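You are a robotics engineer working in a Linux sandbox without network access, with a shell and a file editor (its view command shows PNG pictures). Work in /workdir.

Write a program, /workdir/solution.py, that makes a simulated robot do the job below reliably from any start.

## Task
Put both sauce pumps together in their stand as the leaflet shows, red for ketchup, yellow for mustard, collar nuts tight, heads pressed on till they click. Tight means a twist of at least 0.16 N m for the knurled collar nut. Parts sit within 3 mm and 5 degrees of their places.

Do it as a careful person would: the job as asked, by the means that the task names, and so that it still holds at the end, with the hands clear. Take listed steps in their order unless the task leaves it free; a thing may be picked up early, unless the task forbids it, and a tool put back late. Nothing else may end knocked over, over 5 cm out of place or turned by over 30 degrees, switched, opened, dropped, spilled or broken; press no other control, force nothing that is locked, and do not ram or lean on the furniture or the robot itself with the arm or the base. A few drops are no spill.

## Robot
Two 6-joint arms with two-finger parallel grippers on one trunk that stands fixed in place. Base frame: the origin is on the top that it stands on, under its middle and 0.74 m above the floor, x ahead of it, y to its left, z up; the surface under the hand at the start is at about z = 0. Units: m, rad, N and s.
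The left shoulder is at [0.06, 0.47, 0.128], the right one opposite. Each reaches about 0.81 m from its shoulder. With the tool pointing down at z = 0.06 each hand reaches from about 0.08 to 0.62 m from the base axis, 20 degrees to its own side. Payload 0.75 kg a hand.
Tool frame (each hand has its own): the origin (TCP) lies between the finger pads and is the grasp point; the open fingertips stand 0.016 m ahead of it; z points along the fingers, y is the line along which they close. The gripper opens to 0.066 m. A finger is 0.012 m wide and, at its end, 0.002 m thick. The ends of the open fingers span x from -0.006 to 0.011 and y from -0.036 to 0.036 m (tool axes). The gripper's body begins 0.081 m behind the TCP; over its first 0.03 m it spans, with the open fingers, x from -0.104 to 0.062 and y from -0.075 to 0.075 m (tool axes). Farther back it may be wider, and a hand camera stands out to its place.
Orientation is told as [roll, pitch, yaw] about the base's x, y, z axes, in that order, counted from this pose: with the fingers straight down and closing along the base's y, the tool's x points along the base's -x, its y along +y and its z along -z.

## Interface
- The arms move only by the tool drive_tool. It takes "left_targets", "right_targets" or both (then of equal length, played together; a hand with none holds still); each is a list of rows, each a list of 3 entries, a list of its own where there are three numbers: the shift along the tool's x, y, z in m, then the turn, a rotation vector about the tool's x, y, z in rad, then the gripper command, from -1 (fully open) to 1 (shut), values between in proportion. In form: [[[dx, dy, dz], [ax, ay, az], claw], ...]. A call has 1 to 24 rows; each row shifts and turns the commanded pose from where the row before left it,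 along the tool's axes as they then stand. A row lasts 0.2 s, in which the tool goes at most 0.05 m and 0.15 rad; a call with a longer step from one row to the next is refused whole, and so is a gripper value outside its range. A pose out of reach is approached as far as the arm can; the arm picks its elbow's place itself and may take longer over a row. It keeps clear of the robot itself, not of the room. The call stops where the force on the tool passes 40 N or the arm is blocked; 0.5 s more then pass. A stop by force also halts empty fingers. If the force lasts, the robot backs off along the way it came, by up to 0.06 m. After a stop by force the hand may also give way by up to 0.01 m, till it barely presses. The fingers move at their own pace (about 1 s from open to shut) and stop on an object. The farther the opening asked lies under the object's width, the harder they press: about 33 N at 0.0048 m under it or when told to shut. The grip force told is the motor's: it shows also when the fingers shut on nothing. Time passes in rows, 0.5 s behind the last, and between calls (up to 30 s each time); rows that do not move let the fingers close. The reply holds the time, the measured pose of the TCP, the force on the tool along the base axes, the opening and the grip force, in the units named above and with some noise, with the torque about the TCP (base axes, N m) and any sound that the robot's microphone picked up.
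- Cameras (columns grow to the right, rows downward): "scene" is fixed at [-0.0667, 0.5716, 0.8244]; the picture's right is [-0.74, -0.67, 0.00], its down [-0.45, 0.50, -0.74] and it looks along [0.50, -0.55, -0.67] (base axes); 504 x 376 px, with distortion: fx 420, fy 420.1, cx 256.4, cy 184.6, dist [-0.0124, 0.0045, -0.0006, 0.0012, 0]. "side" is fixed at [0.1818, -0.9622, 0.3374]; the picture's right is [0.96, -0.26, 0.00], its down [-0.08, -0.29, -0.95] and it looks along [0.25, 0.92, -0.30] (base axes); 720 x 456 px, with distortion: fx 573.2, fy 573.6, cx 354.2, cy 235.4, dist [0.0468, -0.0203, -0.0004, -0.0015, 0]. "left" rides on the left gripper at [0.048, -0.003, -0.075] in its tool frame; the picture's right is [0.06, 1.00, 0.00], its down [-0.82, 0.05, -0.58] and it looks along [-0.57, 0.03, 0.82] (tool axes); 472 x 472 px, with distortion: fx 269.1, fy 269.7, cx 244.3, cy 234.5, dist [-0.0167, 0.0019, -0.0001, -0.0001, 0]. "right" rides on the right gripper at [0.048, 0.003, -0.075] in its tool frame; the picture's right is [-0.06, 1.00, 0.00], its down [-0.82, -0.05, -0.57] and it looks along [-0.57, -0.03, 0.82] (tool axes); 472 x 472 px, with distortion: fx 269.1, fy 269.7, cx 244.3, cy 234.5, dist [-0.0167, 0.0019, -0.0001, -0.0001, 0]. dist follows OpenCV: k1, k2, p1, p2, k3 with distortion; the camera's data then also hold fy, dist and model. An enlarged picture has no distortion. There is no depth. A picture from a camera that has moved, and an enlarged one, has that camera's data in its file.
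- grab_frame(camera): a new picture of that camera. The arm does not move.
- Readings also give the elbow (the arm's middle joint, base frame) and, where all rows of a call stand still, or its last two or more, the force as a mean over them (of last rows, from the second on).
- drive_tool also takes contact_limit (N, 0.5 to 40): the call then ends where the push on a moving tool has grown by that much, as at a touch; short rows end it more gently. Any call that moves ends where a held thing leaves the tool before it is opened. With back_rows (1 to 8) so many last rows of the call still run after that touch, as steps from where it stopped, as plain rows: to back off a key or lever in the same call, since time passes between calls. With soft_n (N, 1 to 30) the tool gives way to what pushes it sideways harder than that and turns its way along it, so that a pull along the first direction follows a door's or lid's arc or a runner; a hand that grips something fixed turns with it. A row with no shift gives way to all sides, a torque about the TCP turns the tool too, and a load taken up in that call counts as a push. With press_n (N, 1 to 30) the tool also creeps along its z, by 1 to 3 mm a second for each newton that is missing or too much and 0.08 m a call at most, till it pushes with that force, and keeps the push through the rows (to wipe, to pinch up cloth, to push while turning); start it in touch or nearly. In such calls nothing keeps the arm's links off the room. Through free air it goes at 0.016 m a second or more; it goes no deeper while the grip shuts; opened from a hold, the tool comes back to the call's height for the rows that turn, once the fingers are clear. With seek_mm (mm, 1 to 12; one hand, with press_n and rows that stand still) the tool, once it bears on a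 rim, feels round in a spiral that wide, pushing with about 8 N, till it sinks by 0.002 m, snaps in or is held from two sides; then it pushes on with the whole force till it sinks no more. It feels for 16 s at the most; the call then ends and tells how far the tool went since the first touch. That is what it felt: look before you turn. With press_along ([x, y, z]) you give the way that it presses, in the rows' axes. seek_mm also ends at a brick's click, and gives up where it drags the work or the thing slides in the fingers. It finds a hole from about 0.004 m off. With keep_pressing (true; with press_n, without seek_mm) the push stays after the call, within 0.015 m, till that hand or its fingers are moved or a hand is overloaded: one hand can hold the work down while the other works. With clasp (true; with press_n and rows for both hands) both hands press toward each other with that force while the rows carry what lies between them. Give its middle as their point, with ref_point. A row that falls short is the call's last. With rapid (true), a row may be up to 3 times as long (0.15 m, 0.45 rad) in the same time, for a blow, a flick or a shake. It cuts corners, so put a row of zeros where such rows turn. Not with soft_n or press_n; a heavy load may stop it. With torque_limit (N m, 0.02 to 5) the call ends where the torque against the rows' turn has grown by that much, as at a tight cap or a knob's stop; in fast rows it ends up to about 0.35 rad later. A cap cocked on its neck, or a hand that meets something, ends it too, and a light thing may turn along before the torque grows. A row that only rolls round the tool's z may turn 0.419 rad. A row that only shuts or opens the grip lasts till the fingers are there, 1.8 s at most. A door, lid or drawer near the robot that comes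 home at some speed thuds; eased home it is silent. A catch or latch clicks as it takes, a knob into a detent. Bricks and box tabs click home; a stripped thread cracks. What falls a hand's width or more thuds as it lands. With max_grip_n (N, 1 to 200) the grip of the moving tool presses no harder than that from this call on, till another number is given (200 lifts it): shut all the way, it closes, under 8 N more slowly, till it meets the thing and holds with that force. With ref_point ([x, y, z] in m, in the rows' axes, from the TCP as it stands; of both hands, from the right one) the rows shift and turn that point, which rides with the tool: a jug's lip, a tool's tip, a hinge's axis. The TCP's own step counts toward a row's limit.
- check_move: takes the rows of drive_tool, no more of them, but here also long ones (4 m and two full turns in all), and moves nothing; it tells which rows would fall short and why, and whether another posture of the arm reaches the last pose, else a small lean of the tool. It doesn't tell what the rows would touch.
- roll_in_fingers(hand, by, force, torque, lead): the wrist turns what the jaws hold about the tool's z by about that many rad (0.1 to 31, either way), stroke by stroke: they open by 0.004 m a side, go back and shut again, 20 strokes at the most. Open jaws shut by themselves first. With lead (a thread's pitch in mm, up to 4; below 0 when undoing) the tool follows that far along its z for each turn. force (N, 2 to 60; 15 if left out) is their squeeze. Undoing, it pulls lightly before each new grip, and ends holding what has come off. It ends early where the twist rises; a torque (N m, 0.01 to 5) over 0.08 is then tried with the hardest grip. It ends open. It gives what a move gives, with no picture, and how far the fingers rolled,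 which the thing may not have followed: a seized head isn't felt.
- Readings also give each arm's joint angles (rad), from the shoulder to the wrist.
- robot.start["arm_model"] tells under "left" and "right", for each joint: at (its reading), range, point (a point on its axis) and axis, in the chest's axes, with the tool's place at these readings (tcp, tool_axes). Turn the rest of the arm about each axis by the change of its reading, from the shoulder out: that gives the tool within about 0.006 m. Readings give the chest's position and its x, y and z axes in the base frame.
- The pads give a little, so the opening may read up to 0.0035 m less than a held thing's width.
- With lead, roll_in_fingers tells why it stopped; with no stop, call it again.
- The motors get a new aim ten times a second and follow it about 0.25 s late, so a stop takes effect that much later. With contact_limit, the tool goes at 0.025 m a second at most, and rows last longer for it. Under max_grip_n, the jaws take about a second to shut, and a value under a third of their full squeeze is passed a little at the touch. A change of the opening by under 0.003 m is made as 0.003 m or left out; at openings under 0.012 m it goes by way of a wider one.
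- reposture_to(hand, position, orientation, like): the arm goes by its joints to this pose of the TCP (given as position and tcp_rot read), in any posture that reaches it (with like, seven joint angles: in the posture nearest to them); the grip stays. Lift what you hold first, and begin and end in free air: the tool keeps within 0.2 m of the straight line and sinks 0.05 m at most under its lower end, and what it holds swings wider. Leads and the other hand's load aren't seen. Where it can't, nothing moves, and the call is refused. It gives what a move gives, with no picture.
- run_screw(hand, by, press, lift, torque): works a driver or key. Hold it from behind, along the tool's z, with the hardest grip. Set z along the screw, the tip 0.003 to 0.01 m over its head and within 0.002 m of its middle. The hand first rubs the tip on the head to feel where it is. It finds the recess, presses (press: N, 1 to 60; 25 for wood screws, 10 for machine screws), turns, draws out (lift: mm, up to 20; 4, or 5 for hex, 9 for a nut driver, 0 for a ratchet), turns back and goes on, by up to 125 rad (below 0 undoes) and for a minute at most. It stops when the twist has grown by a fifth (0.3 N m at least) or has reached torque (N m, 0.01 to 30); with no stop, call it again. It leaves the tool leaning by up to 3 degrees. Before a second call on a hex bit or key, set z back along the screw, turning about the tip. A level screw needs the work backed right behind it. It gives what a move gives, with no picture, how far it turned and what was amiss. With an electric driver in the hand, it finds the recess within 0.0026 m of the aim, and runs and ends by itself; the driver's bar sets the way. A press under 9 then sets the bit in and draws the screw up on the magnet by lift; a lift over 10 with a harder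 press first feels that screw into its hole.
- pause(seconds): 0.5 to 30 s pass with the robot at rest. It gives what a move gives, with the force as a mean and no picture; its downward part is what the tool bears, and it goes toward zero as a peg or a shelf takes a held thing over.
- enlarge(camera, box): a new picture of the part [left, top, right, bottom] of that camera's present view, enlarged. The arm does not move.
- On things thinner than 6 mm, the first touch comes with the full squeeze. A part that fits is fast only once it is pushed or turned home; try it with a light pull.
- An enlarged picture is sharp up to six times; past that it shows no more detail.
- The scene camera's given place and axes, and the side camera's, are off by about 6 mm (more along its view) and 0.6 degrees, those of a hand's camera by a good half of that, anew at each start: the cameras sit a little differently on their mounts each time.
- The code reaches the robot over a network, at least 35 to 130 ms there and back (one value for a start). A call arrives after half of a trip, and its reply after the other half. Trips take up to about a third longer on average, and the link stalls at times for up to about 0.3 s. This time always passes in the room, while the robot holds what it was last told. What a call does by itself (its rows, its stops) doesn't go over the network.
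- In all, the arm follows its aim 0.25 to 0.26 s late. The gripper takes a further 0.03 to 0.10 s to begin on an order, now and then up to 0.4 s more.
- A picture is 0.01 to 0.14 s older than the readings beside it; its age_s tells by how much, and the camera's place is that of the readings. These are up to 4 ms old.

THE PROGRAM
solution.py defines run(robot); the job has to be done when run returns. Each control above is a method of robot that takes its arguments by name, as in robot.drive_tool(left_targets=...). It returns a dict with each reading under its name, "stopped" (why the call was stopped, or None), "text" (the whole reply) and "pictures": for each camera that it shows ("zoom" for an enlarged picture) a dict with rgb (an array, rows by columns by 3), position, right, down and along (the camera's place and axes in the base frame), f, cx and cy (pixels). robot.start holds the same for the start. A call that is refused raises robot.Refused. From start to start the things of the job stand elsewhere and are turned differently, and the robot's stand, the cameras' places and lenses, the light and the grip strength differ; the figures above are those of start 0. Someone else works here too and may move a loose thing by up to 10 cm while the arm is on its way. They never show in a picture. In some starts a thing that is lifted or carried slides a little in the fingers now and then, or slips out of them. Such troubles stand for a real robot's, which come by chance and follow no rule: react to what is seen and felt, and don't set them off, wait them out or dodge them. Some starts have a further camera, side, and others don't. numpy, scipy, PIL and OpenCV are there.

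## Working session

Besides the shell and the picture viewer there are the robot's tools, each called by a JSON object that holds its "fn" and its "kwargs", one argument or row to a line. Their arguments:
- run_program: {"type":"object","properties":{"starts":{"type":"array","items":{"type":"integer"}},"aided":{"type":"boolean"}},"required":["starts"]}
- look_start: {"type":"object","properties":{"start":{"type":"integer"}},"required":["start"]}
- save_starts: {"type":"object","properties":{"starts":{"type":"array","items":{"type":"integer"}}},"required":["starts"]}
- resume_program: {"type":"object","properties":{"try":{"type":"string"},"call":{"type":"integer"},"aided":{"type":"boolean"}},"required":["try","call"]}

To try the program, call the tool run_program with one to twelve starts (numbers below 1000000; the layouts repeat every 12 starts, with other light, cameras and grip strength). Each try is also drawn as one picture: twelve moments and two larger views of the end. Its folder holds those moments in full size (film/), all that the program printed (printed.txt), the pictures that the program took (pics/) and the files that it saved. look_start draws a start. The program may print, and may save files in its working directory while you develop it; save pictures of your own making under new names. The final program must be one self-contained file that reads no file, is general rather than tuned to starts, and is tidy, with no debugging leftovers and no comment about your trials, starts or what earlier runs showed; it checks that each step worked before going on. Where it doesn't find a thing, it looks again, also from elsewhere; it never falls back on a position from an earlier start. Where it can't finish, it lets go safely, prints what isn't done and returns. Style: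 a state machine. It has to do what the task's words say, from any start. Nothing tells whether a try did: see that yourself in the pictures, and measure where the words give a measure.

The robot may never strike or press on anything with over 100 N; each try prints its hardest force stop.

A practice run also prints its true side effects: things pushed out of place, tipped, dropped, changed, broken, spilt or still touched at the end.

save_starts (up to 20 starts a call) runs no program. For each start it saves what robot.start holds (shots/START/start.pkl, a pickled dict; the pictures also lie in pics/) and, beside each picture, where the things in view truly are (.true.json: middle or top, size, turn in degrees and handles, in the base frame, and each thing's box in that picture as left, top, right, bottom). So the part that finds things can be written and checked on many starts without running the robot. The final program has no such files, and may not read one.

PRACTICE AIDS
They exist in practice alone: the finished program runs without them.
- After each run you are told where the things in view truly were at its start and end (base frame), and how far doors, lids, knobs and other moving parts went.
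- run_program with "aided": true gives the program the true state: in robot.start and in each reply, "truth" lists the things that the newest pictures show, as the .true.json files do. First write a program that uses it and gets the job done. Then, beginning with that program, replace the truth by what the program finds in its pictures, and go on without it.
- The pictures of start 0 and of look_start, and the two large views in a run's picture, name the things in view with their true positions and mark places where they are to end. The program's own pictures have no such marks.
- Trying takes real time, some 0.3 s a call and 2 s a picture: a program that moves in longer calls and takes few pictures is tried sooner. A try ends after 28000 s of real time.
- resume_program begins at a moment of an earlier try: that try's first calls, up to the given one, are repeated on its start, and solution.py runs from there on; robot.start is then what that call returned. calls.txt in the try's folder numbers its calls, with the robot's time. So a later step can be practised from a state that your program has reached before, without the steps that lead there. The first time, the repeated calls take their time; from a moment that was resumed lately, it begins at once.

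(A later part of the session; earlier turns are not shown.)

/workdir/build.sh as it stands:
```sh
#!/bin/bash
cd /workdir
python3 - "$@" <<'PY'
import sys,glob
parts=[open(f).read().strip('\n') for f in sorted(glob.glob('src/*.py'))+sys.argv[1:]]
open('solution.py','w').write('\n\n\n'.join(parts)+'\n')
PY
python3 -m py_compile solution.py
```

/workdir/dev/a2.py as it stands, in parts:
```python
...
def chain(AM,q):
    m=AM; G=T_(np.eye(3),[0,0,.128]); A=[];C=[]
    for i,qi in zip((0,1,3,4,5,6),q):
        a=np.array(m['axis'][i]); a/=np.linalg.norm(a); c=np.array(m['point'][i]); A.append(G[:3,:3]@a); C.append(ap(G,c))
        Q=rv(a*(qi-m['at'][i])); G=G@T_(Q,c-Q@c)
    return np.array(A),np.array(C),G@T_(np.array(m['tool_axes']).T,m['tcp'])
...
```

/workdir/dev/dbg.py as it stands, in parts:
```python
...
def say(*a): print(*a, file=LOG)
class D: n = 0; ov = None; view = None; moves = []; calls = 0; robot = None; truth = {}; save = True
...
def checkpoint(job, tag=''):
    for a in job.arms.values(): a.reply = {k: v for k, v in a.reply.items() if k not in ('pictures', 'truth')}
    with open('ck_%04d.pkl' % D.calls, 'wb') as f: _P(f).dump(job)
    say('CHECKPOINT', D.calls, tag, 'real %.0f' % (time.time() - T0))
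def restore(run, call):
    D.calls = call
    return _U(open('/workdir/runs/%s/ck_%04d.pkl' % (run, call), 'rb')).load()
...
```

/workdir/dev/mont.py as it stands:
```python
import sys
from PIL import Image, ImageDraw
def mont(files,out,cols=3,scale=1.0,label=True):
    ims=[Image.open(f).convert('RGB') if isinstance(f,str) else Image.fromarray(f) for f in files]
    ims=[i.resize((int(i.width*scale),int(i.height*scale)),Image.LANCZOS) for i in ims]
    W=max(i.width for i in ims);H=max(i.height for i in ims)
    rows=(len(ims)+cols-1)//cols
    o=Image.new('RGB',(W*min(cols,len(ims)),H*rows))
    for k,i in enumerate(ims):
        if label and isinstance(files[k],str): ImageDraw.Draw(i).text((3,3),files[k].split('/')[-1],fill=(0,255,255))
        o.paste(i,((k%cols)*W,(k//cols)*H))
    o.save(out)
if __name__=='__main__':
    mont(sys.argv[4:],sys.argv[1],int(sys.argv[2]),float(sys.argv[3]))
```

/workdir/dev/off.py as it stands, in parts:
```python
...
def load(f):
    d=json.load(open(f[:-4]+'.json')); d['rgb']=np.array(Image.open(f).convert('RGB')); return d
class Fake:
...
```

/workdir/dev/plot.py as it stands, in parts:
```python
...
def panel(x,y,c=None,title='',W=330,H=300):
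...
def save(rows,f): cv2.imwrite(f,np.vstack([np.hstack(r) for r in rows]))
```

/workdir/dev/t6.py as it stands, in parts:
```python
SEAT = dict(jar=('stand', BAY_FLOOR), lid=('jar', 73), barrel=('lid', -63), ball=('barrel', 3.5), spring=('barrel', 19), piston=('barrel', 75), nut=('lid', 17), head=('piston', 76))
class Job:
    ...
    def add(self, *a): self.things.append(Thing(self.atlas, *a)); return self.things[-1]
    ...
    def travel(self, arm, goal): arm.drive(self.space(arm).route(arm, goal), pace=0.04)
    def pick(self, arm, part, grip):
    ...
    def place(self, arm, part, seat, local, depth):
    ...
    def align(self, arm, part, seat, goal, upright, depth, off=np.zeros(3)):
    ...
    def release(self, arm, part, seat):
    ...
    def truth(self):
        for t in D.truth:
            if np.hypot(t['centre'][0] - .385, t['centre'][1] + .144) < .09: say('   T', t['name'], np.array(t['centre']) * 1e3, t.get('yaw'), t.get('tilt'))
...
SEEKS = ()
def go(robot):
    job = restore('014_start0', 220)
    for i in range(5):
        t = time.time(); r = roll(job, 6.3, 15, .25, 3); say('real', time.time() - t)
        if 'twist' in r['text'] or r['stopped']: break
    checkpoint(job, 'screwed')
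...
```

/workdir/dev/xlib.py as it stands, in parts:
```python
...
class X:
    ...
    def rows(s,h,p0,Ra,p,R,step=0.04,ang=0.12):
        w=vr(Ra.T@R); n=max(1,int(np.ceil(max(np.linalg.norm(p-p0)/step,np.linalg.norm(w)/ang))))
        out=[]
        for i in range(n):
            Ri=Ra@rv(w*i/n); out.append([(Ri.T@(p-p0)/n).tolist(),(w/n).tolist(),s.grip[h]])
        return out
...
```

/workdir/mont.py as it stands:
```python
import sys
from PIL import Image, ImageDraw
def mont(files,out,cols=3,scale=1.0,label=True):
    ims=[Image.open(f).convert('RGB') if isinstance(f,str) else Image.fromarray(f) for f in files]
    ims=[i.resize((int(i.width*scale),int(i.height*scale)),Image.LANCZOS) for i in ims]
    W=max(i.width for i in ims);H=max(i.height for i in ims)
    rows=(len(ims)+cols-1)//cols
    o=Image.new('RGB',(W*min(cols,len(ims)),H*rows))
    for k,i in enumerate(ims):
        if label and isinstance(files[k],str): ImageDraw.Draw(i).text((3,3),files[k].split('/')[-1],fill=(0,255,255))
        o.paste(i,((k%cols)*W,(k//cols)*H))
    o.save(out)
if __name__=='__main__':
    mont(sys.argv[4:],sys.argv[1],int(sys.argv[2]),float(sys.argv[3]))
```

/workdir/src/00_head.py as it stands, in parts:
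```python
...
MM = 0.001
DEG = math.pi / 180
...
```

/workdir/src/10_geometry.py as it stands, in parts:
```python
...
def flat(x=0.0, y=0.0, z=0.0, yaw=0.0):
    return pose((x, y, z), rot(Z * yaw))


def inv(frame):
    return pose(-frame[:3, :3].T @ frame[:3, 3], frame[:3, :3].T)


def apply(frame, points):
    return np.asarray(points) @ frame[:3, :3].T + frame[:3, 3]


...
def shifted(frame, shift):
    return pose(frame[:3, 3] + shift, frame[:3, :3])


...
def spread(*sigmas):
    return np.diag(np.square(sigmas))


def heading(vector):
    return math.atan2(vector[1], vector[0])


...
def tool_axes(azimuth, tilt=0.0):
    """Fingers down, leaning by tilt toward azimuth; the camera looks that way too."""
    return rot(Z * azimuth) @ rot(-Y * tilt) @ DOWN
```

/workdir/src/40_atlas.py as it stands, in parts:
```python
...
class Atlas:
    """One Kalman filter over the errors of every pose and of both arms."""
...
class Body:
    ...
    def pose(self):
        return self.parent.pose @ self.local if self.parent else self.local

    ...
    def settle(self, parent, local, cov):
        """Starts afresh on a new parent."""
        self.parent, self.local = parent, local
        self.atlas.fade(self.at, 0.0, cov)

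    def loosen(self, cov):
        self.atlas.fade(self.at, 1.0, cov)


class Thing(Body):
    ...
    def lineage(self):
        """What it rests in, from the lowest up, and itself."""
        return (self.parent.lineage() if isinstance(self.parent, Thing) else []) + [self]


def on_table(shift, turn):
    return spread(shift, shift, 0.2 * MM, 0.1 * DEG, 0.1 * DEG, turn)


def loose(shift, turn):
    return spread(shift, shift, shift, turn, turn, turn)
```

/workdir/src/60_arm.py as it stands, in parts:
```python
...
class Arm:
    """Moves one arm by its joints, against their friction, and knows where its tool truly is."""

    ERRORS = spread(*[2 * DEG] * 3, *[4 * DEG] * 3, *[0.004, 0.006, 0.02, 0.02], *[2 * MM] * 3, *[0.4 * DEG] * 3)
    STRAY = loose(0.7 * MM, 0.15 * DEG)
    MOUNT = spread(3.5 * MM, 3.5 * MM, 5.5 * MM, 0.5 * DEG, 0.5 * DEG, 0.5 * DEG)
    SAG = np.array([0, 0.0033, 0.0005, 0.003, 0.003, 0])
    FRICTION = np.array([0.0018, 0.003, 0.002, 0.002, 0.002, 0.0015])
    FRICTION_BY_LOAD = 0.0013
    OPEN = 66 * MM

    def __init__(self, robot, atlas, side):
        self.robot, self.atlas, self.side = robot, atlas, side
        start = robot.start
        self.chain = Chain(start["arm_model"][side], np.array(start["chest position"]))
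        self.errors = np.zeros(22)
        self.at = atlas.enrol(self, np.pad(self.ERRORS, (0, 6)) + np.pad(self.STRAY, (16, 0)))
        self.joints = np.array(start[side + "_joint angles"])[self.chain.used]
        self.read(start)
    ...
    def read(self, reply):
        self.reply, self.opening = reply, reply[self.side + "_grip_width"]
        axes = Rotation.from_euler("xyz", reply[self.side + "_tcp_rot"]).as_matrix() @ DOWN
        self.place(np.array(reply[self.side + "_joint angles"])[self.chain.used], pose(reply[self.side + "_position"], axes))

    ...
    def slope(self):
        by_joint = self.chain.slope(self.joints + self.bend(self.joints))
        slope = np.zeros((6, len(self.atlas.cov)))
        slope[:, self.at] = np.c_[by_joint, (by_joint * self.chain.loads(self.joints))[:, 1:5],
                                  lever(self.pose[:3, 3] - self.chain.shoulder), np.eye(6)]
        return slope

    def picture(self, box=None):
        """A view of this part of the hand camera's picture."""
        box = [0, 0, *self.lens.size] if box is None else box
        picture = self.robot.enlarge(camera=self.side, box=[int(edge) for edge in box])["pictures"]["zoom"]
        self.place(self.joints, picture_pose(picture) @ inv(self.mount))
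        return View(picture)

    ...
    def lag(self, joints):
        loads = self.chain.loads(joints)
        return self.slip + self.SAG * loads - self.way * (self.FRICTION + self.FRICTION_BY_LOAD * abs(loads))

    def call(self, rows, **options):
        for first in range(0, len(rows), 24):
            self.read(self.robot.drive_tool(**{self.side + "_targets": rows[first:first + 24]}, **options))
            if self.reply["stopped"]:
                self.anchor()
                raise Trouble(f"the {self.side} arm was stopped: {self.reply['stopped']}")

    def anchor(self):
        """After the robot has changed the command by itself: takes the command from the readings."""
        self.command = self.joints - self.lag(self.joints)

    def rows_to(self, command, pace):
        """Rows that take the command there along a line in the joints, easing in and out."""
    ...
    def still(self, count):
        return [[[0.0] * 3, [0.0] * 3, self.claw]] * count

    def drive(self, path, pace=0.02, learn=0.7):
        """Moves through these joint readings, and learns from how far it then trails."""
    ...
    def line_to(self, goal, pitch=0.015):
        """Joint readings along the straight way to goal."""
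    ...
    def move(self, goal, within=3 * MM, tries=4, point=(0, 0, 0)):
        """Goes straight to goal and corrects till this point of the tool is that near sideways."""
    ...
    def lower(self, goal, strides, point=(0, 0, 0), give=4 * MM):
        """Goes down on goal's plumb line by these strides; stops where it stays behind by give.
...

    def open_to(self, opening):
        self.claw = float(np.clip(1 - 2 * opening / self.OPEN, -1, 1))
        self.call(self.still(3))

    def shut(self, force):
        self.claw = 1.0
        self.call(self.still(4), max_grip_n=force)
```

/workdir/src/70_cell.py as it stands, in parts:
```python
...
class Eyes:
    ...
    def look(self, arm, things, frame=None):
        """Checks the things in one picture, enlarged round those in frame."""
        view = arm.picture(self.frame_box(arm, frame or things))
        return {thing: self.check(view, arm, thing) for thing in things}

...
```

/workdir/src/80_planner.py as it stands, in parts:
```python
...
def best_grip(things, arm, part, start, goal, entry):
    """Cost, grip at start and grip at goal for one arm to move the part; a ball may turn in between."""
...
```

{"fn": "resume_program", "kwargs": {
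  "try": "014_start0",
  "call": 220,
  "aided": true
}}

```text
start 0: the program ran to its end; ended at 501 s after 8 calls; force stops 0; side effects: none; picture: runs/015_start0/film.png
truly, at the start (base frame, m): pump stand middle [0.375, -0.144, 0.021], turned -85.0 degrees; sauce jar middle [0.378, 0.032, 0.04], turned -84.0 degrees; jar lid middle [0.213, 0.03, 0.014], turned -100.0 degrees; pump barrel middle [0.508, 0.196, 0.057], turned -85.0 degrees; valve ball middle [0.52, 0.056, 0.022], turned -85.0 degrees; pump spring middle [0.512, 0.146, 0.033], turned -85.0 degrees; red piston middle [0.516, 0.1, 0.049], turned -85.0 degrees; sauce jar middle [0.391, -0.323, 0.04], turned -77.0 degrees; jar lid middle [0.191, -0.341, 0.014], turned -76.0 degrees; pump barrel middle [0.502, -0.486, 0.057], turned -89.0 degrees; valve ball middle [0.498, -0.346, 0.022], turned -89.0 degrees; pump spring middle [0.501, -0.436, 0.033], turned -89.0 degrees; yellow piston middle [0.5, -0.39, 0.049], turned -89.0 degrees; knurled collar nut middle [0.366, 0.139, 0.013], turned -64.0 degrees; red pump head middle [0.2, 0.165, 0.012], turned -80.0 degrees; knurled collar nut middle [0.365, -0.489, 0.013], turned -108.0 degrees
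truly, at the end (base frame, m): pump stand middle [0.375, -0.144, 0.021], turned -85.0 degrees; sauce jar middle [0.378, 0.032, 0.04], turned -84.0 degrees; jar lid middle [0.213, 0.03, 0.014], turned -100.0 degrees; pump barrel middle [0.508, 0.196, 0.057], turned -85.0 degrees; valve ball middle [0.52, 0.056, 0.022], turned -85.0 degrees; pump spring middle [0.512, 0.146, 0.033], turned -85.0 degrees; red piston middle [0.516, 0.1, 0.049], turned -85.0 degrees; sauce jar middle [0.39, -0.199, 0.049], turned -86.0 degrees; jar lid middle [0.39, -0.199, 0.096], turned -85.0 degrees; pump barrel middle [0.389, -0.199, 0.071], turned -43.0 degrees; valve ball middle [0.389, -0.199, 0.029], turned 10.0 degrees; pump spring middle [0.389, -0.199, 0.051], turned -24.0 degrees; yellow piston middle [0.39, -0.2, 0.124], turned -65.0 degrees; knurled collar nut middle [0.366, 0.139, 0.013], turned -64.0 degrees; red pump head middle [0.2, 0.165, 0.012], turned -80.0 degrees; knurled collar nut middle [0.39, -0.199, 0.114], turned -109.0 degrees
```

```bash
cd /workdir && cut -c1-420 runs/015_start0/log.txt | grep -v " T \(sauce\|valve\|pump barrel\|pump spring\)" | grep -v "elbow\|grip_force"
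```

```text
right_position: [0.3951, -0.1988, 0.1256]
right_tcp_rot: [0.019, -0.035, -1.817]
right_force: [3.4, 2.8, 2.6]
right_mean force: [2.86, 2.94, 3.17]
right_moment: [-0.12, 0.18, 0.04]
right_grip_width: 0.0657
right_joint angles: [0.698, 0.291, 0.0, 1.525, -0.037, 1.34, 2.522]
fingers rolled: 4.433
strokes: 5
   T pump stand [ 375. -144.   21.] -85.0 0
   T jar lid [ 391. -198.   96.] -85.0 0
   T yellow piston [ 392. -198.  124.] -64.0 2
   T knurled collar nut [ 391. -198.  120.] 45.0 0
real 121.52464032173157
right_position: [0.394, -0.2001, 0.121]
right_tcp_rot: [0.014, -0.042, -1.815]
right_force: [5.5, 5.2, 2.6]
right_mean force: [4.65, 4.18, 1.87]
right_moment: [-0.15, 0.13, 0.0]
right_grip_width: 0.0657
right_joint angles: [0.696, 0.295, 0.0, 1.534, -0.035, 1.337, 2.519]
fingers rolled: 6.301
strokes: 3
   T pump stand [ 375. -144.   21.] -85.0 0
   T jar lid [ 391. -198.   96.] -86.0 0
   T yellow piston [ 391. -198.  124.] -65.0 2
   T knurled collar nut [ 391. -198.  118.] 46.0 0
real 75.76962876319885
right_position: [0.3936, -0.1976, 0.1221]
right_tcp_rot: [0.005, -0.035, -1.796]
right_force: [0.1, 0.5, 0.7]
right_mean force: [0.18, 0.25, 0.97]
right_moment: [-0.05, 0.08, 0.02]
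right_grip_width: 0.0657
right_joint angles: [0.696, 0.298, 0.0, 1.527, -0.026, 1.34, 2.498]
fingers rolled: 6.301
strokes: 3
   T pump stand [ 375. -144.   21.] -85.0 0
   T jar lid [ 390. -199.   96.] -86.0 0
   T yellow piston [ 391. -199.  124.] -66.0 2
   T knurled collar nut [ 390. -199.  115.] 47.0 0
real 80.53241419792175
right_position: [0.3947, -0.1986, 0.132]
right_tcp_rot: [-0.028, 0.002, -0.141]
right_force: [-1.2, -0.7, -1.3]
right_mean force: [-1.9, -1.67, -1.42]
right_moment: [0.12, -0.16, 0.01]
right_grip_width: 0.0659
right_joint angles: [0.689, 0.291, 0.0, 1.504, -0.017, 1.368, 0.833]
fingers rolled: 2.705
strokes: 3
stopped: the twist at the wrist rose to the torque asked for
   T pump stand [ 375. -144.   21.] -85.0 0
   T jar lid [ 390. -199.   96.] -85.0 0
   T yellow piston [ 390. -200.  124.] -65.0 2
   T knurled collar nut [ 390. -199.  114.] -109.0 0
real 113.03052473068237
CHECKPOINT 228 screwed real 575
```

```bash
cd /workdir
python3 - <<'E'
s=open('dev/t5.py').read()
a=s.index("def go(robot)")
s=s.replace("piston=('barrel', 75)","piston=('barrel', 60.5)").replace("nut=('lid', 17)","nut=('lid', 19)")
a=s.index("def go(robot)")
s=s[:a]+'''def extra(r): return [l for l in r['text'].split('\\n') if not l.startswith(('left', 'right', 'chest', 't:'))]
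def go(robot):
    job = restore('015_start0', 228); arm = job.arms['right']; nut = job.P['nut']; lid = job.P['lid']; piston = job.P['piston']
    arm.anchor(); arm.claw = -1.; arm.held = None
    nut.settle(lid, flat(z=19 * MM), loose(1.5 * MM, 1 * DEG))
    for t in piston.lineage()[1:]: t.loosen(spread(1 * MM, 1 * MM, 0, 0, 0, .5 * DEG))
    job.eyes.look(arm, nut.lineage(), [lid, nut]); say('nut', nut.local[:3, 3] * 1e3)
    g = pose(apply(nut.pose, Z * 13 * MM) + Z * 10 * MM, tool_axes(heading(-arm.pose[:3, 0])))
    say(arm.move(g, 1 * MM, 4)); arm.shut(30); say(arm.opening, arm.reply['right_moment'])
    for i in range(12):
        arm.read(robot.drive_tool(right_targets=[[[0, 0, 0], [0, 0, .012], 1.]] + arm.still(2))); arm.command[5] += .012
        r = arm.reply; say('twist', i, round(arm.joints[5], 4), round(arm.command[5], 4), r['right_moment'], extra(r))
        if abs(r['right_moment'][2]) > .33: break
    arm.picture(); job.truth()
    arm.drive([arm.joints], learn=0); arm.open_to(.06)
    arm.move(shifted(arm.pose, Z * 75 * MM), 5 * MM, 1)
    piston.loosen(spread(0, 0, 0, 2 * DEG, 2 * DEG, 0)); job.eyes.look(arm, nut.lineage() + [piston], [lid, piston])
    job.travel(arm, pose((.25, -.45, .2), tool_axes(0))); arm.picture()
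    t = [t for t in D.truth if t['name'].startswith('yellow pump head')][0]; say(t)
    head = job.add('head', 'head R', None, flat(*t['centre'][:2], 0, t['yaw'] * DEG) @ flat(0, .0215), on_table(2 * MM, 2 * DEG))
    job.eyes.look(arm, [head])
    local = inv(piston.pose) @ pose(apply(piston.pose, Z * 76 * MM), job.things[0].pose[:3, :3])
    cost, grip, _ = best_grip(job.things, arm, head, head.pose, piston.pose @ local, .012)
    job.pick(arm, head, grip)
    goal, upright = job.place(arm, head, piston, local, .012)
    job.align(arm, head, piston, goal, upright, .012); checkpoint(job, 'above')
    z0 = (head.pose - upright())[2, 3]
    for i in range(1, 22):
        arm.drive(arm.line_to(shifted(goal(), Z * (z0 - .003 * i))), pace=.008, learn=0); r = arm.reply
        say('press', round((z0 - .003 * i) * 1e3, 1), (head.pose - upright())[:3, 3] * 1e3, r['right_force'], extra(r))
        if i % 3 == 0: arm.picture(); say([(t['name'], t['centre'], t['tilt']) for t in D.truth if t['name'].startswith('yellow')])
        if 'click' in r['text'] or (head.pose - upright())[2, 3] - (z0 - .003 * i) > .014: break
    arm.move(shifted(goal(), Z * -1 * MM), 2 * MM, 1)
    arm.open_to(.05); arm.move(shifted(arm.pose, Z * 40 * MM), 5 * MM, 1); arm.picture(); job.truth()
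'''
open('dev/t6.py','w').write(s)
E
./build.sh dev/dbg.py dev/t6.py
```

```text
(no output)
```

{"fn": "resume_program", "kwargs": {
  "try": "015_start0",
  "call": 228,
  "aided": true
}}

```text
start 0: the program ran to its end; ended at 573 s after 68 calls; force stops 0; side effects: none; picture: runs/016_start0/film.png
truly, at the start (base frame, m): pump stand middle [0.375, -0.144, 0.021], turned -85.0 degrees; sauce jar middle [0.378, 0.032, 0.04], turned -84.0 degrees; jar lid middle [0.213, 0.03, 0.014], turned -100.0 degrees; pump barrel middle [0.508, 0.196, 0.057], turned -85.0 degrees; valve ball middle [0.52, 0.056, 0.022], turned -85.0 degrees; pump spring middle [0.512, 0.146, 0.033], turned -85.0 degrees; red piston middle [0.516, 0.1, 0.049], turned -85.0 degrees; sauce jar middle [0.391, -0.323, 0.04], turned -77.0 degrees; jar lid middle [0.191, -0.341, 0.014], turned -76.0 degrees; pump barrel middle [0.502, -0.486, 0.057], turned -89.0 degrees; valve ball middle [0.498, -0.346, 0.022], turned -89.0 degrees; pump spring middle [0.501, -0.436, 0.033], turned -89.0 degrees; yellow piston middle [0.5, -0.39, 0.049], turned -89.0 degrees; knurled collar nut middle [0.366, 0.139, 0.013], turned -64.0 degrees; red pump head middle [0.2, 0.165, 0.012], turned -80.0 degrees; knurled collar nut middle [0.365, -0.489, 0.013], turned -108.0 degrees
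truly, at the end (base frame, m): pump stand middle [0.375, -0.144, 0.021], turned -85.0 degrees; sauce jar middle [0.378, 0.032, 0.04], turned -84.0 degrees; jar lid middle [0.213, 0.03, 0.014], turned -100.0 degrees; pump barrel middle [0.508, 0.196, 0.057], turned -85.0 degrees; valve ball middle [0.52, 0.056, 0.022], turned -85.0 degrees; pump spring middle [0.512, 0.146, 0.033], turned -85.0 degrees; red piston middle [0.516, 0.1, 0.049], turned -85.0 degrees; sauce jar middle [0.39, -0.199, 0.049], turned -86.0 degrees; jar lid middle [0.389, -0.2, 0.096], turned -86.0 degrees; yellow piston middle [0.39, -0.199, 0.123], turned -66.0 degrees; knurled collar nut middle [0.366, 0.139, 0.013], turned -64.0 degrees; red pump head middle [0.2, 0.165, 0.012], turned -80.0 degrees; knurled collar nut middle [0.389, -0.2, 0.114], turned -111.0 degrees; yellow pump head middle [0.37, -0.2, 0.172], turned -85.0 degrees; pump leaflet middle [0.667, -0.286, 0.133], turned -94.0 degrees; drying rack middle [0.499, -0.421, 0.01], turned 91.0 degrees
```

```bash
cd /workdir && cut -c1-260 runs/016_start0/log.txt | grep -v " T \(sauce\|valve\|pump barrel\|pump spring\)" | grep -v "drive \[\|unseen"
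```

```text
  ov001 c229 r x1.8 stand         n69 q0.58 b4 s0.5 [-0.3 -0.1  0.   0.1 -0.  -0. ]
  ov001 c229 r x1.8 lid R         n74 q0.99 b7 s1.5 [ 0.1 -1.8 -0.9  0.  -0.1  0.1]
  ov001 c229 r x1.8 nut R         n72 q0.90 b9 s0.2 [ 0.1  0.1 -0.3 -0.1  0.   0. ]
nut [-0.1 -0.  19.2]
0.0003014262787520388
0.0441 [0.15, -0.14, 0.01]
twist 0 0.8658 0.8723 [0.19, -0.22, 0.05] []
twist 1 0.8827 0.8843 [0.21, -0.24, 0.1] []
twist 2 0.8899 0.8963 [0.23, -0.29, 0.09] []
twist 3 0.8941 0.9083 [0.31, -0.19, 0.18] []
twist 4 0.8973 0.9203 [0.29, -0.17, 0.18] []
twist 5 0.9096 0.9323 [0.24, -0.21, 0.25] []
twist 6 0.9116 0.9443 [0.16, -0.1, 0.3] []
twist 7 0.9146 0.9563 [0.21, -0.11, 0.42] []
   T pump stand [ 375. -144.   21.] -85.0 0
   T jar lid [ 390. -199.   96.] -87.0 0
   T yellow piston [ 390. -199.  124.] -68.0 2
   T knurled collar nut [ 390. -199.  114.] -112.0 0
  ov002 c247 r x2.4 stand         n73 q0.75 b3 s1.6 [-0.2  0.3  0.3  0.2 -0.2  0.1]
  ov002 c247 r x2.4 lid R         n91 q0.51 b2 s4.3 [ 0.1  0.2 -0.5  0.  -0.6  0.7]
  ov002 c247 r x2.4 nut R         n75 q0.87 b2 s0.6 [ 0.1  0.1 -0.2 -0.1 -0.1 -0. ]
  ov002 c247 r x2.4 piston R      n52 q0.86 b17 s0.7 [ 0.  -0.6  0.2  1.5 -0.2 -0.2]
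{'name': 'yellow pump head', 'centre': [0.253, -0.495, 0.012], 'size': [0.032, 0.075, 0.024], 'yaw': -88.0, 'tilt': 0, 'foot_top_z': [0.0, 0.024]}
  ov003 c250 r x4.0 head R        n101 q0.64 b11 s1.0 [ 0.2 -0.  -1.6 -0.1  0.1 -0.4]
PICK head R right tilt 8.537736462515939e-07
  ov004 c253 r x2.2 head R        n99 q0.61 b6 s1.5 [-0.1 -1.   1.  -0.  -0.1  0.2]
  ov005 c256 r x2.0 head R        n99 q0.61 b4 s1.3 [-0.2 -0.4  1.1 -0.1 -0.   0.1]
miss 0.001071209139408325
  ov006 c258 r x1.7 head R        n99 q0.69 b3 s1.7 [ 0.3 -0.8  0.6 -0.1 -0.   0.1]
width 30.4 22.2
off [-1.2  0.  -0.7 -0.   0.1 -0.3]
  ov007 c261 r x1.7 head R        n99 q0.68 b8 s1.8 [ 0.4  0.3  1.3 -2.1  1.   0.7]
inhand [ 0.4  0.3  1.2 -1.1 -2.2  0. ] width 30.4
PLACE head R
  ov008 c263 r x1.6 stand         n231 q0.86 b2 s0.6 [ 0.  -0.2  0.5 -0.  -0.  -0. ]
  ov008 c263 r x1.6 lid R         n70 q0.63 b1 s2.2 [ 0.2 -0.3  0.2  0.  -0.3  0.3]
  ov008 c263 r x1.6 piston R      n20 q0.29 b2 s2.1 [ 0.2  0.8 -1.5 -0.4 -0.7  0.1]
  ov008 c263 r x1.6 head R        n99 q0.67 b5 s0.3 [ 0.1 -0.   0.2 -0.2  0.1 -0.2]
  ov009 c268 r x1.8 stand         n128 q0.78 b2 s0.3 [-0.1 -0.1  0.1  0.   0.  -0. ]
  ov009 c268 r x1.8 lid R         n60 q0.60 b1 s2.5 [ 0.2 -0.2 -0.6 -0.1 -0.3  0.2]
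  ov009 c268 r x1.8 head R        n98 q0.64 b1 s0.7 [ 0.  -0.   0.1 -0.2 -0.  -0.1]
align 0.5352967835712928 [ 0.7  0.6 16.1] lean 0.2528744223432275
  ov010 c273 r x1.8 stand         n130 q0.78 b1 s0.7 [-0.   0.3  0.   0.   0.  -0. ]
  ov010 c273 r x1.8 lid R         n59 q0.65 b1 s1.6 [ 0.1  0.1 -0.6 -0.  -0.2  0.2]
  ov010 c273 r x1.8 head R        n98 q0.67 b1 s0.3 [-0.  -0.   0.1 -0.1 -0.  -0. ]
align 0.6993398548302882 [ 0.7 -0.7 14.8] lean 0.40129398139061384
  ov011 c278 r x1.8 stand         n130 q0.77 b1 s0.9 [-0.1 -0.  -0.2  0.   0.1 -0.1]
  ov011 c278 r x1.8 lid R         n60 q0.62 b1 s1.7 [ 0.   0.2 -0.1  0.  -0.2  0.2]
  ov011 c278 r x1.8 head R        n98 q0.65 b1 s0.3 [ 0.  -0.   0.1  0.1  0.   0. ]
align 0.8001058165406806 [-0.4  0.6 14.7] lean 0.42178118180395047
CHECKPOINT 278 above real 527
press 11.7 [ 0.1  0.5 11.6] [5.2, 4.2, 3.4] []
press 8.7 [ 0.3  0.5 10.2] [-1.2, -0.9, 1.0] []
press 5.7 [0.  0.7 5.9] [1.8, 1.7, 4.5] []
[('yellow piston', [0.39, -0.199, 0.124], 2), ('yellow pump head', [0.369, -0.2, 0.18], 3)]
press 2.7 [ 0.9 -0.   3.9] [2.5, 1.9, 5.0] []
press -0.3 [1.  0.2 1.9] [2.8, 2.5, 7.4] []
press -3.3 [ 1.6  0.6 -0.3] [3.8, 3.8, 10.5] []
[('yellow piston', [0.39, -0.199, 0.124], 2), ('yellow pump head', [0.37, -0.2, 0.174], 3)]
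press -6.3 [ 2.1  1.1 -1. ] [4.8, 4.6, 13.5] []
press -9.3 [ 2.1  1.2 -1.3] [5.1, 5.0, 15.5] []
press -12.3 [ 2.3  1.2 -2.1] [4.1, 4.3, 17.8] []
[('yellow piston', [0.391, -0.199, 0.123], 2), ('yellow pump head', [0.371, -0.199, 0.172], 1)]
press -15.3 [ 2.8  1.3 -3.2] [4.5, 3.5, 18.0] []
press -18.3 [ 2.9  1.7 -4.3] [3.4, 2.5, 18.7] []
   T pump stand [ 375. -144.   21.] -85.0 0
   T jar lid [ 389. -200.   96.] -86.0 0
   T yellow piston [ 390. -199.  123.] -66.0 2
   T knurled collar nut [ 389. -200.  114.] -111.0 0
   T yellow pump head [ 370. -200.  172.] -85.0 5
```

```bash
cd /workdir && cat > dev/a9.py <<'E'
exec(open('dev/off.py').read())
sys.path.insert(0,'dev'); from plot import *
arm=Arm(Fake(0),Atlas(),'right'); ch=arm.chain
T=[];L=[];G=[]
for run in ('011','012','014','016'):
    mv,DR=pickle.load(open(f'runs/{run}_start0/moves.pkl','rb')); mv={c:r for c,k,a,r in mv}
    for c,side,b,path,cmd,j,l,ld in DR:
        if side!='right': continue
        r=mv[c]; w=np.r_[r['right_force'],r['right_moment']]
        T.append(ch.slope(j).T@w); L.append(j-cmd); G.append(ld)
T,L,G=map(np.array,(T,L,G)); rows=[]
for k in range(6):
    A=np.c_[T[:,k],G[:,k],np.ones(len(T))]; s=np.linalg.lstsq(A,L[:,k],rcond=None)[0]
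    print(k,np.round(s*1e3,2).tolist(),'K %.0f'%(1/s[0]),'res',np.std(L[:,k]-A@s)*1e3)
    rows.append(panel(T[:,k],L[:,k]*1e3,G[:,k],f'j{k}'))
save([rows[:3],rows[3:]],'v/a.png')
E
python3 dev/a9.py
```

```text
0 [1.73, 0.0, 1.42] K 579 res 3.9269366530852126
1 [3.75, 3.7, -5.56] K 267 res 13.493518589583529
2 [4.04, -11.26, 27.68] K 247 res 11.009618433857582
3 [7.65, 0.81, -5.82] K 131 res 4.675198544803668
4 [-1.42, -45.94, 9.46] K -704 res 6.523691431911756
5 [25.93, 17610.55, 2.64] K 39 res 4.748466243245017
```

View /workdir/v/a.png

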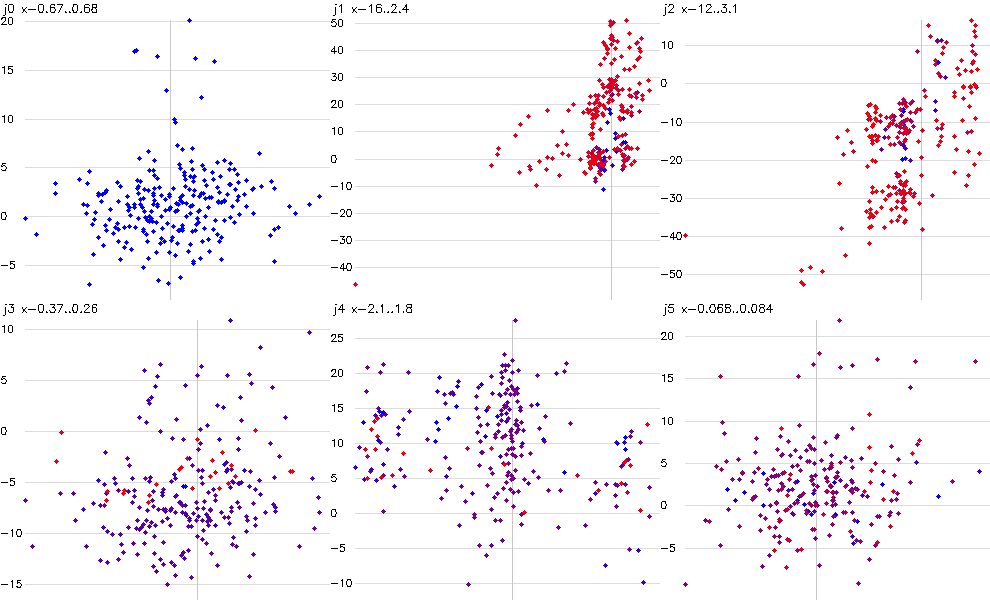

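```bash
cd /workdir && cat > dev/a9.py <<'E'
exec(open('dev/off.py').read())
arm=Arm(Fake(0),Atlas(),'right'); ch=arm.chain
np.set_printoptions(precision=2)
mv,DR=pickle.load(open(f'runs/016_start0/moves.pkl','rb')); mv={c:r for c,k,a,r in mv}
for c,side,b,path,cmd,j,l,ld in DR:
    if c>278:
        r=mv[c]; w=np.r_[r['right_force'],r['right_moment']]
        print(c,w,ch.slope(j).T@w,((j-cmd)*1e3).round(), j)
print(ch.limits)
E
python3 dev/a9.py
```

```text
279 [ 5.2   4.2   3.4  -0.09  0.26  0.01] [-0.02 -0.78 -2.1   0.02 -1.04 -0.03] [ -1.  29. -33.  -7.  10.   4.] [ 0.71  0.29  1.3  -0.06  1.6   0.41]
280 [-1.2  -0.9   1.    0.    0.02 -0.01] [ 0.02 -0.51  0.03  0.02  0.32  0.01] [  1.  20. -38.  -8.  16.   2.] [ 0.71  0.29  1.3  -0.06  1.6   0.4 ]
281 [ 1.8   1.7   4.5  -0.15  0.19 -0.02] [ 0.05 -1.56 -1.58 -0.02 -0.2   0.01] [  2.  18. -36.  -9.  14.   3.] [ 0.71  0.29  1.31 -0.06  1.59  0.4 ]
283 [ 2.5   1.9   5.   -0.15  0.15 -0.03] [-0.08 -1.77 -1.9  -0.11 -0.36  0.02] [  1.  17. -38. -11.  15.   2.] [ 0.71  0.29  1.32 -0.06  1.58  0.4 ]
284 [ 2.8   2.5   7.4  -0.13  0.22  0.  ] [ 0.07 -2.75 -2.69 -0.03 -0.42 -0.02] [  1.  18. -42. -12.  18.   2.] [ 0.71  0.29  1.33 -0.06  1.57  0.4 ]
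285 [ 3.8   3.8  10.5  -0.14  0.18  0.  ] [ 0.23 -4.05 -3.98 -0.03 -0.74 -0.01] [  1.  18. -45. -12.  18.   3.] [ 0.71  0.3   1.33 -0.06  1.56  0.4 ]
287 [ 4.8   4.6  13.5  -0.1   0.21 -0.05] [ 0.18 -5.3  -5.15 -0.03 -0.98  0.03] [  2.  16. -49. -12.  19.   4.] [ 0.71  0.29  1.34 -0.06  1.55  0.4 ]
288 [ 5.1   5.   15.5  -0.14  0.27 -0.03] [ 0.25 -6.07 -5.79 -0.02 -1.02  0.01] [  2.   9. -48. -12.  17.   3.] [ 0.71  0.29  1.35 -0.06  1.54  0.4 ]
289 [ 4.1   4.3  17.8  -0.15  0.25  0.02] [ 0.34 -7.15 -6.24 -0.05 -0.79 -0.04] [  2.   4. -49. -13.  17.   4.] [ 0.71  0.28  1.35 -0.06  1.53  0.4 ]
291 [ 4.5   3.5  18.   -0.16  0.28  0.  ] [-0.06 -7.23 -6.24 -0.21 -0.73 -0.02] [  1.   2. -52. -13.  19.   4.] [ 0.71  0.28  1.36 -0.06  1.52  0.4 ]
292 [ 3.4   2.5  18.7  -0.13  0.29 -0.03] [-0.13 -7.63 -6.15 -0.19 -0.46  0.01] [  2.  -2. -53. -13.  18.   4.] [ 0.71  0.28  1.37 -0.06  1.51  0.4 ]
293 [-6.6  -6.4  -4.6   0.17 -0.21  0.02] [-0.31  1.24  3.05 -0.06  1.51 -0.  ] [  2.  17. -18. -13.   9.   0.] [ 0.71  0.29  1.34 -0.06  1.57  0.4 ]
295 [-6.8  -5.1  -4.2   0.21 -0.14 -0.03] [0.13 0.76 2.44 0.22 1.41 0.04] [  2.  18. -24. -11.  10.   4.] [ 0.71  0.3   1.19 -0.06  1.71  0.41]
[[-3.05  3.05]
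 [-1.82  1.22]
 [ 0.03  3.11]
 [-3.05  3.05]
 [-1.83  2.2 ]
 [-3.05  3.05]]
```

```bash
cd /workdir
python3 - <<'E'
p='src/60_arm.py'; s=open(p).read()
s=s.replace('''        """After the robot has changed the command by itself: takes the command from the readings."""
        self.command = self.joints - self.lag(self.joints)
''','''        """After a stop, the robot takes the measured pose for its command."""
        self.command, self.slip = self.joints.copy(), np.zeros(6)
''')
s=s.replace('''    def open_to(self''','''    def push(self, force):
        """Presses straight down with this much more force on what the fingertips touch."""
        torques = self.chain.slope(self.joints)[2] * -force
        self.call(self.rows_to(self.command + torques / self.STIFFNESS, 0.006) + self.still(2))

    def open_to(self''')
s=s.replace("    OPEN = 66 * MM\n","    STIFFNESS = 280.0\n    OPEN = 66 * MM\n")
open(p,'w').write(s)
s=open('dev/t6.py').read()
a=s.index("def go(robot)")
s=s[:a]+'''def go(robot):
    job = restore('016_start0', 278); arm = job.arms['right']; nut = job.P['nut']; lid = job.P['lid']; piston = job.P['piston']; head = arm.held
    def tr(): arm.picture(); say([(t['name'], t['centre'], t['yaw'], t['tilt']) for t in D.truth if t['name'].startswith('yellow')])
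    local = inv(piston.pose) @ pose(apply(piston.pose, Z * 80.5 * MM), job.things[0].pose[:3, :3])
    goal = piston.pose @ local @ inv(head.local)
    say('height', 1e3 * arm.lower(goal, [.004, .004, .003, .003, .003, .003], head.local[:3, 3]), arm.reply['right_force']); tr()
    job.release(arm, head, piston); tr()
    arm.shut(20); top = apply(head.pose, Z * 24 * MM); tip = np.array([2.8, 0, 16]) * MM; axes = tool_axes(heading(-arm.pose[:3, 0]))
    g = pose(top - axes @ tip, axes)
    arm.move(shifted(g, Z * 4 * MM), 1 * MM, 3, tip); say('touch', 1e3 * arm.lower(g, [.003] * 5, tip, 2.5 * MM)); tr(); checkpoint(job, 'touch')
    for i in range(8):
        arm.push(4); r = arm.reply; say('push', 4 * i + 4, (apply(arm.pose, tip) - top) * 1e3, r['right_mean force'], extra(r)); tr()
        if 'click' in r['text']: break
    arm.drive([arm.joints], learn=0); arm.move(shifted(arm.pose, Z * 40 * MM), 5 * MM, 1); arm.open_to(.06); tr()
    head.loosen(loose(2 * MM, 3 * DEG)); job.eyes.look(arm, head.lineage() + [nut], [head, lid]); say(head.local[:3, 3] * 1e3)
'''
open('dev/t6.py','w').write(s)
E
./build.sh dev/dbg.py dev/t6.py
```

```text
(no output)
```

{"fn": "resume_program", "kwargs": {
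  "try": "016_start0",
  "call": 278,
  "aided": true
}}

```text
start 0: the program ran to its end; ended at 590 s after 39 calls; force stops 0; side effects: none; picture: runs/017_start0/film.png
truly, at the start (base frame, m): pump stand middle [0.375, -0.144, 0.021], turned -85.0 degrees; sauce jar middle [0.378, 0.032, 0.04], turned -84.0 degrees; jar lid middle [0.213, 0.03, 0.014], turned -100.0 degrees; pump barrel middle [0.508, 0.196, 0.057], turned -85.0 degrees; valve ball middle [0.52, 0.056, 0.022], turned -85.0 degrees; pump spring middle [0.512, 0.146, 0.033], turned -85.0 degrees; red piston middle [0.516, 0.1, 0.049], turned -85.0 degrees; sauce jar middle [0.391, -0.323, 0.04], turned -77.0 degrees; jar lid middle [0.191, -0.341, 0.014], turned -76.0 degrees; pump barrel middle [0.502, -0.486, 0.057], turned -89.0 degrees; valve ball middle [0.498, -0.346, 0.022], turned -89.0 degrees; pump spring middle [0.501, -0.436, 0.033], turned -89.0 degrees; yellow piston middle [0.5, -0.39, 0.049], turned -89.0 degrees; knurled collar nut middle [0.366, 0.139, 0.013], turned -64.0 degrees; red pump head middle [0.2, 0.165, 0.012], turned -80.0 degrees; knurled collar nut middle [0.365, -0.489, 0.013], turned -108.0 degrees
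truly, at the end (base frame, m): pump stand middle [0.375, -0.144, 0.021], turned -85.0 degrees; sauce jar middle [0.378, 0.032, 0.04], turned -84.0 degrees; jar lid middle [0.213, 0.03, 0.014], turned -100.0 degrees; pump barrel middle [0.508, 0.196, 0.057], turned -85.0 degrees; valve ball middle [0.52, 0.056, 0.022], turned -85.0 degrees; pump spring middle [0.512, 0.146, 0.033], turned -85.0 degrees; red piston middle [0.516, 0.1, 0.049], turned -85.0 degrees; sauce jar middle [0.39, -0.199, 0.049], turned -86.0 degrees; jar lid middle [0.39, -0.199, 0.096], turned -87.0 degrees; yellow piston middle [0.389, -0.2, 0.123], turned -67.0 degrees; knurled collar nut middle [0.366, 0.139, 0.013], turned -64.0 degrees; red pump head middle [0.2, 0.165, 0.012], turned -80.0 degrees; knurled collar nut middle [0.39, -0.199, 0.114], turned -112.0 degrees; yellow pump head middle [0.368, -0.202, 0.167], turned -85.0 degrees; pump leaflet middle [0.667, -0.286, 0.133], turned -94.0 degrees; drying rack middle [0.499, -0.421, 0.01], turned 91.0 degrees
```

```bash
cd /workdir && cut -c1-260 runs/017_start0/log.txt | grep -v " T " | grep -v "drive \[\|unseen"; ls runs/017_start0/ov;  python3 mont.py v/a.png 2 0.8 runs/016_start0/ov/005.jpg runs/016_start0/ov/008.jpg runs/017_start0/ov/001.jpg runs/017_start0/ov/002.jpg
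```

```text
height -5.0001895066255075 [3.5, 3.9, 7.4]
[('yellow piston', [0.39, -0.199, 0.124], -67.0, 1), ('yellow pump head', [0.37, -0.201, 0.174], -85.0, 2)]
  ov001 c289 r x1.6 stand         n249 q0.85 b2 s0.4 [-0.3 -0.   0.   0.  -0.  -0. ]
  ov001 c289 r x1.6 lid R         n74 q0.94 b3 s1.9 [ 0.   0.4  0.6  0.  -0.7  1.1]
  ov001 c289 r x1.6 head R        n99 q0.70 b9 s0.7 [ 0.1  0.2 -0.8  0.4  0.8 -1.2]
released [-0.7 -0.6 75.6] 0.6596800590610238 151.37343875469017
[('yellow piston', [0.39, -0.199, 0.124], -67.0, 1), ('yellow pump head', [0.37, -0.201, 0.174], -85.0, 2)]
touch 1.5842217462798402
[('yellow piston', [0.39, -0.199, 0.124], -67.0, 1), ('yellow pump head', [0.37, -0.201, 0.174], -85.0, 2)]
CHECKPOINT 296 touch real 168
push 4 [ 0.2 -0.2  1.6] [6.76, 5.58, 3.87] []
[('yellow piston', [0.39, -0.199, 0.124], -67.0, 1), ('yellow pump head', [0.37, -0.201, 0.174], -85.0, 2)]
push 8 [-0.6 -0.8  1.3] [6.35, 6.27, 7.29] []
[('yellow piston', [0.39, -0.199, 0.124], -67.0, 1), ('yellow pump head', [0.369, -0.201, 0.173], -85.0, 0)]
push 12 [-0.6 -0.9  1.3] [3.08, 2.77, 6.54] []
[('yellow piston', [0.39, -0.199, 0.124], -67.0, 1), ('yellow pump head', [0.369, -0.201, 0.173], -85.0, 0)]
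push 16 [-0.7 -1.   1.2] [3.01, 2.32, 10.96] []
[('yellow piston', [0.39, -0.199, 0.124], -67.0, 1), ('yellow pump head', [0.369, -0.201, 0.173], -85.0, 0)]
push 20 [-1.  -1.2  0.5] [4.6, 3.43, 15.24] []
[('yellow piston', [0.39, -0.199, 0.124], -67.0, 1), ('yellow pump head', [0.369, -0.201, 0.172], -85.0, 0)]
push 24 [-1.1 -1.3  0.2] [2.57, 2.67, 16.33] []
[('yellow piston', [0.39, -0.2, 0.123], -67.0, 1), ('yellow pump head', [0.368, -0.201, 0.172], -85.0, 1)]
push 28 [-1.4 -1.7 -0.8] [0.71, 0.73, 16.93] []
[('yellow piston', [0.389, -0.2, 0.123], -67.0, 0), ('yellow pump head', [0.368, -0.202, 0.171], -85.0, 1)]
push 32 [-1.5 -1.5 -5.1] [0.73, 1.03, 17.29] ['heard: snap']
[('yellow piston', [0.389, -0.2, 0.123], -67.0, 0), ('yellow pump head', [0.368, -0.202, 0.167], -85.0, 1)]
[('yellow piston', [0.389, -0.2, 0.123], -67.0, 0), ('yellow pump head', [0.368, -0.202, 0.167], -85.0, 1)]
  ov002 c317 r x2.2 stand         n165 q0.78 b3 s1.4 [-0.  -0.5  0.2 -0.  -0.3  0. ]
  ov002 c317 r x2.2 lid R         n74 q0.98 b1 s0.3 [-0.   0.1  0.1 -0.   0.  -0. ]
  ov002 c317 r x2.2 head R        n99 q0.65 b13 s2.1 [-0.3 -3.7  2.1 -2.4  0.1 -0.3]
  ov002 c317 r x2.2 nut R         n33 q0.76 b1 s0.9 [-0.1  0.4 -0.7  0.1  0.   0. ]
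[-0.3  1.4 72.5]
001.jpg
002.jpg
```

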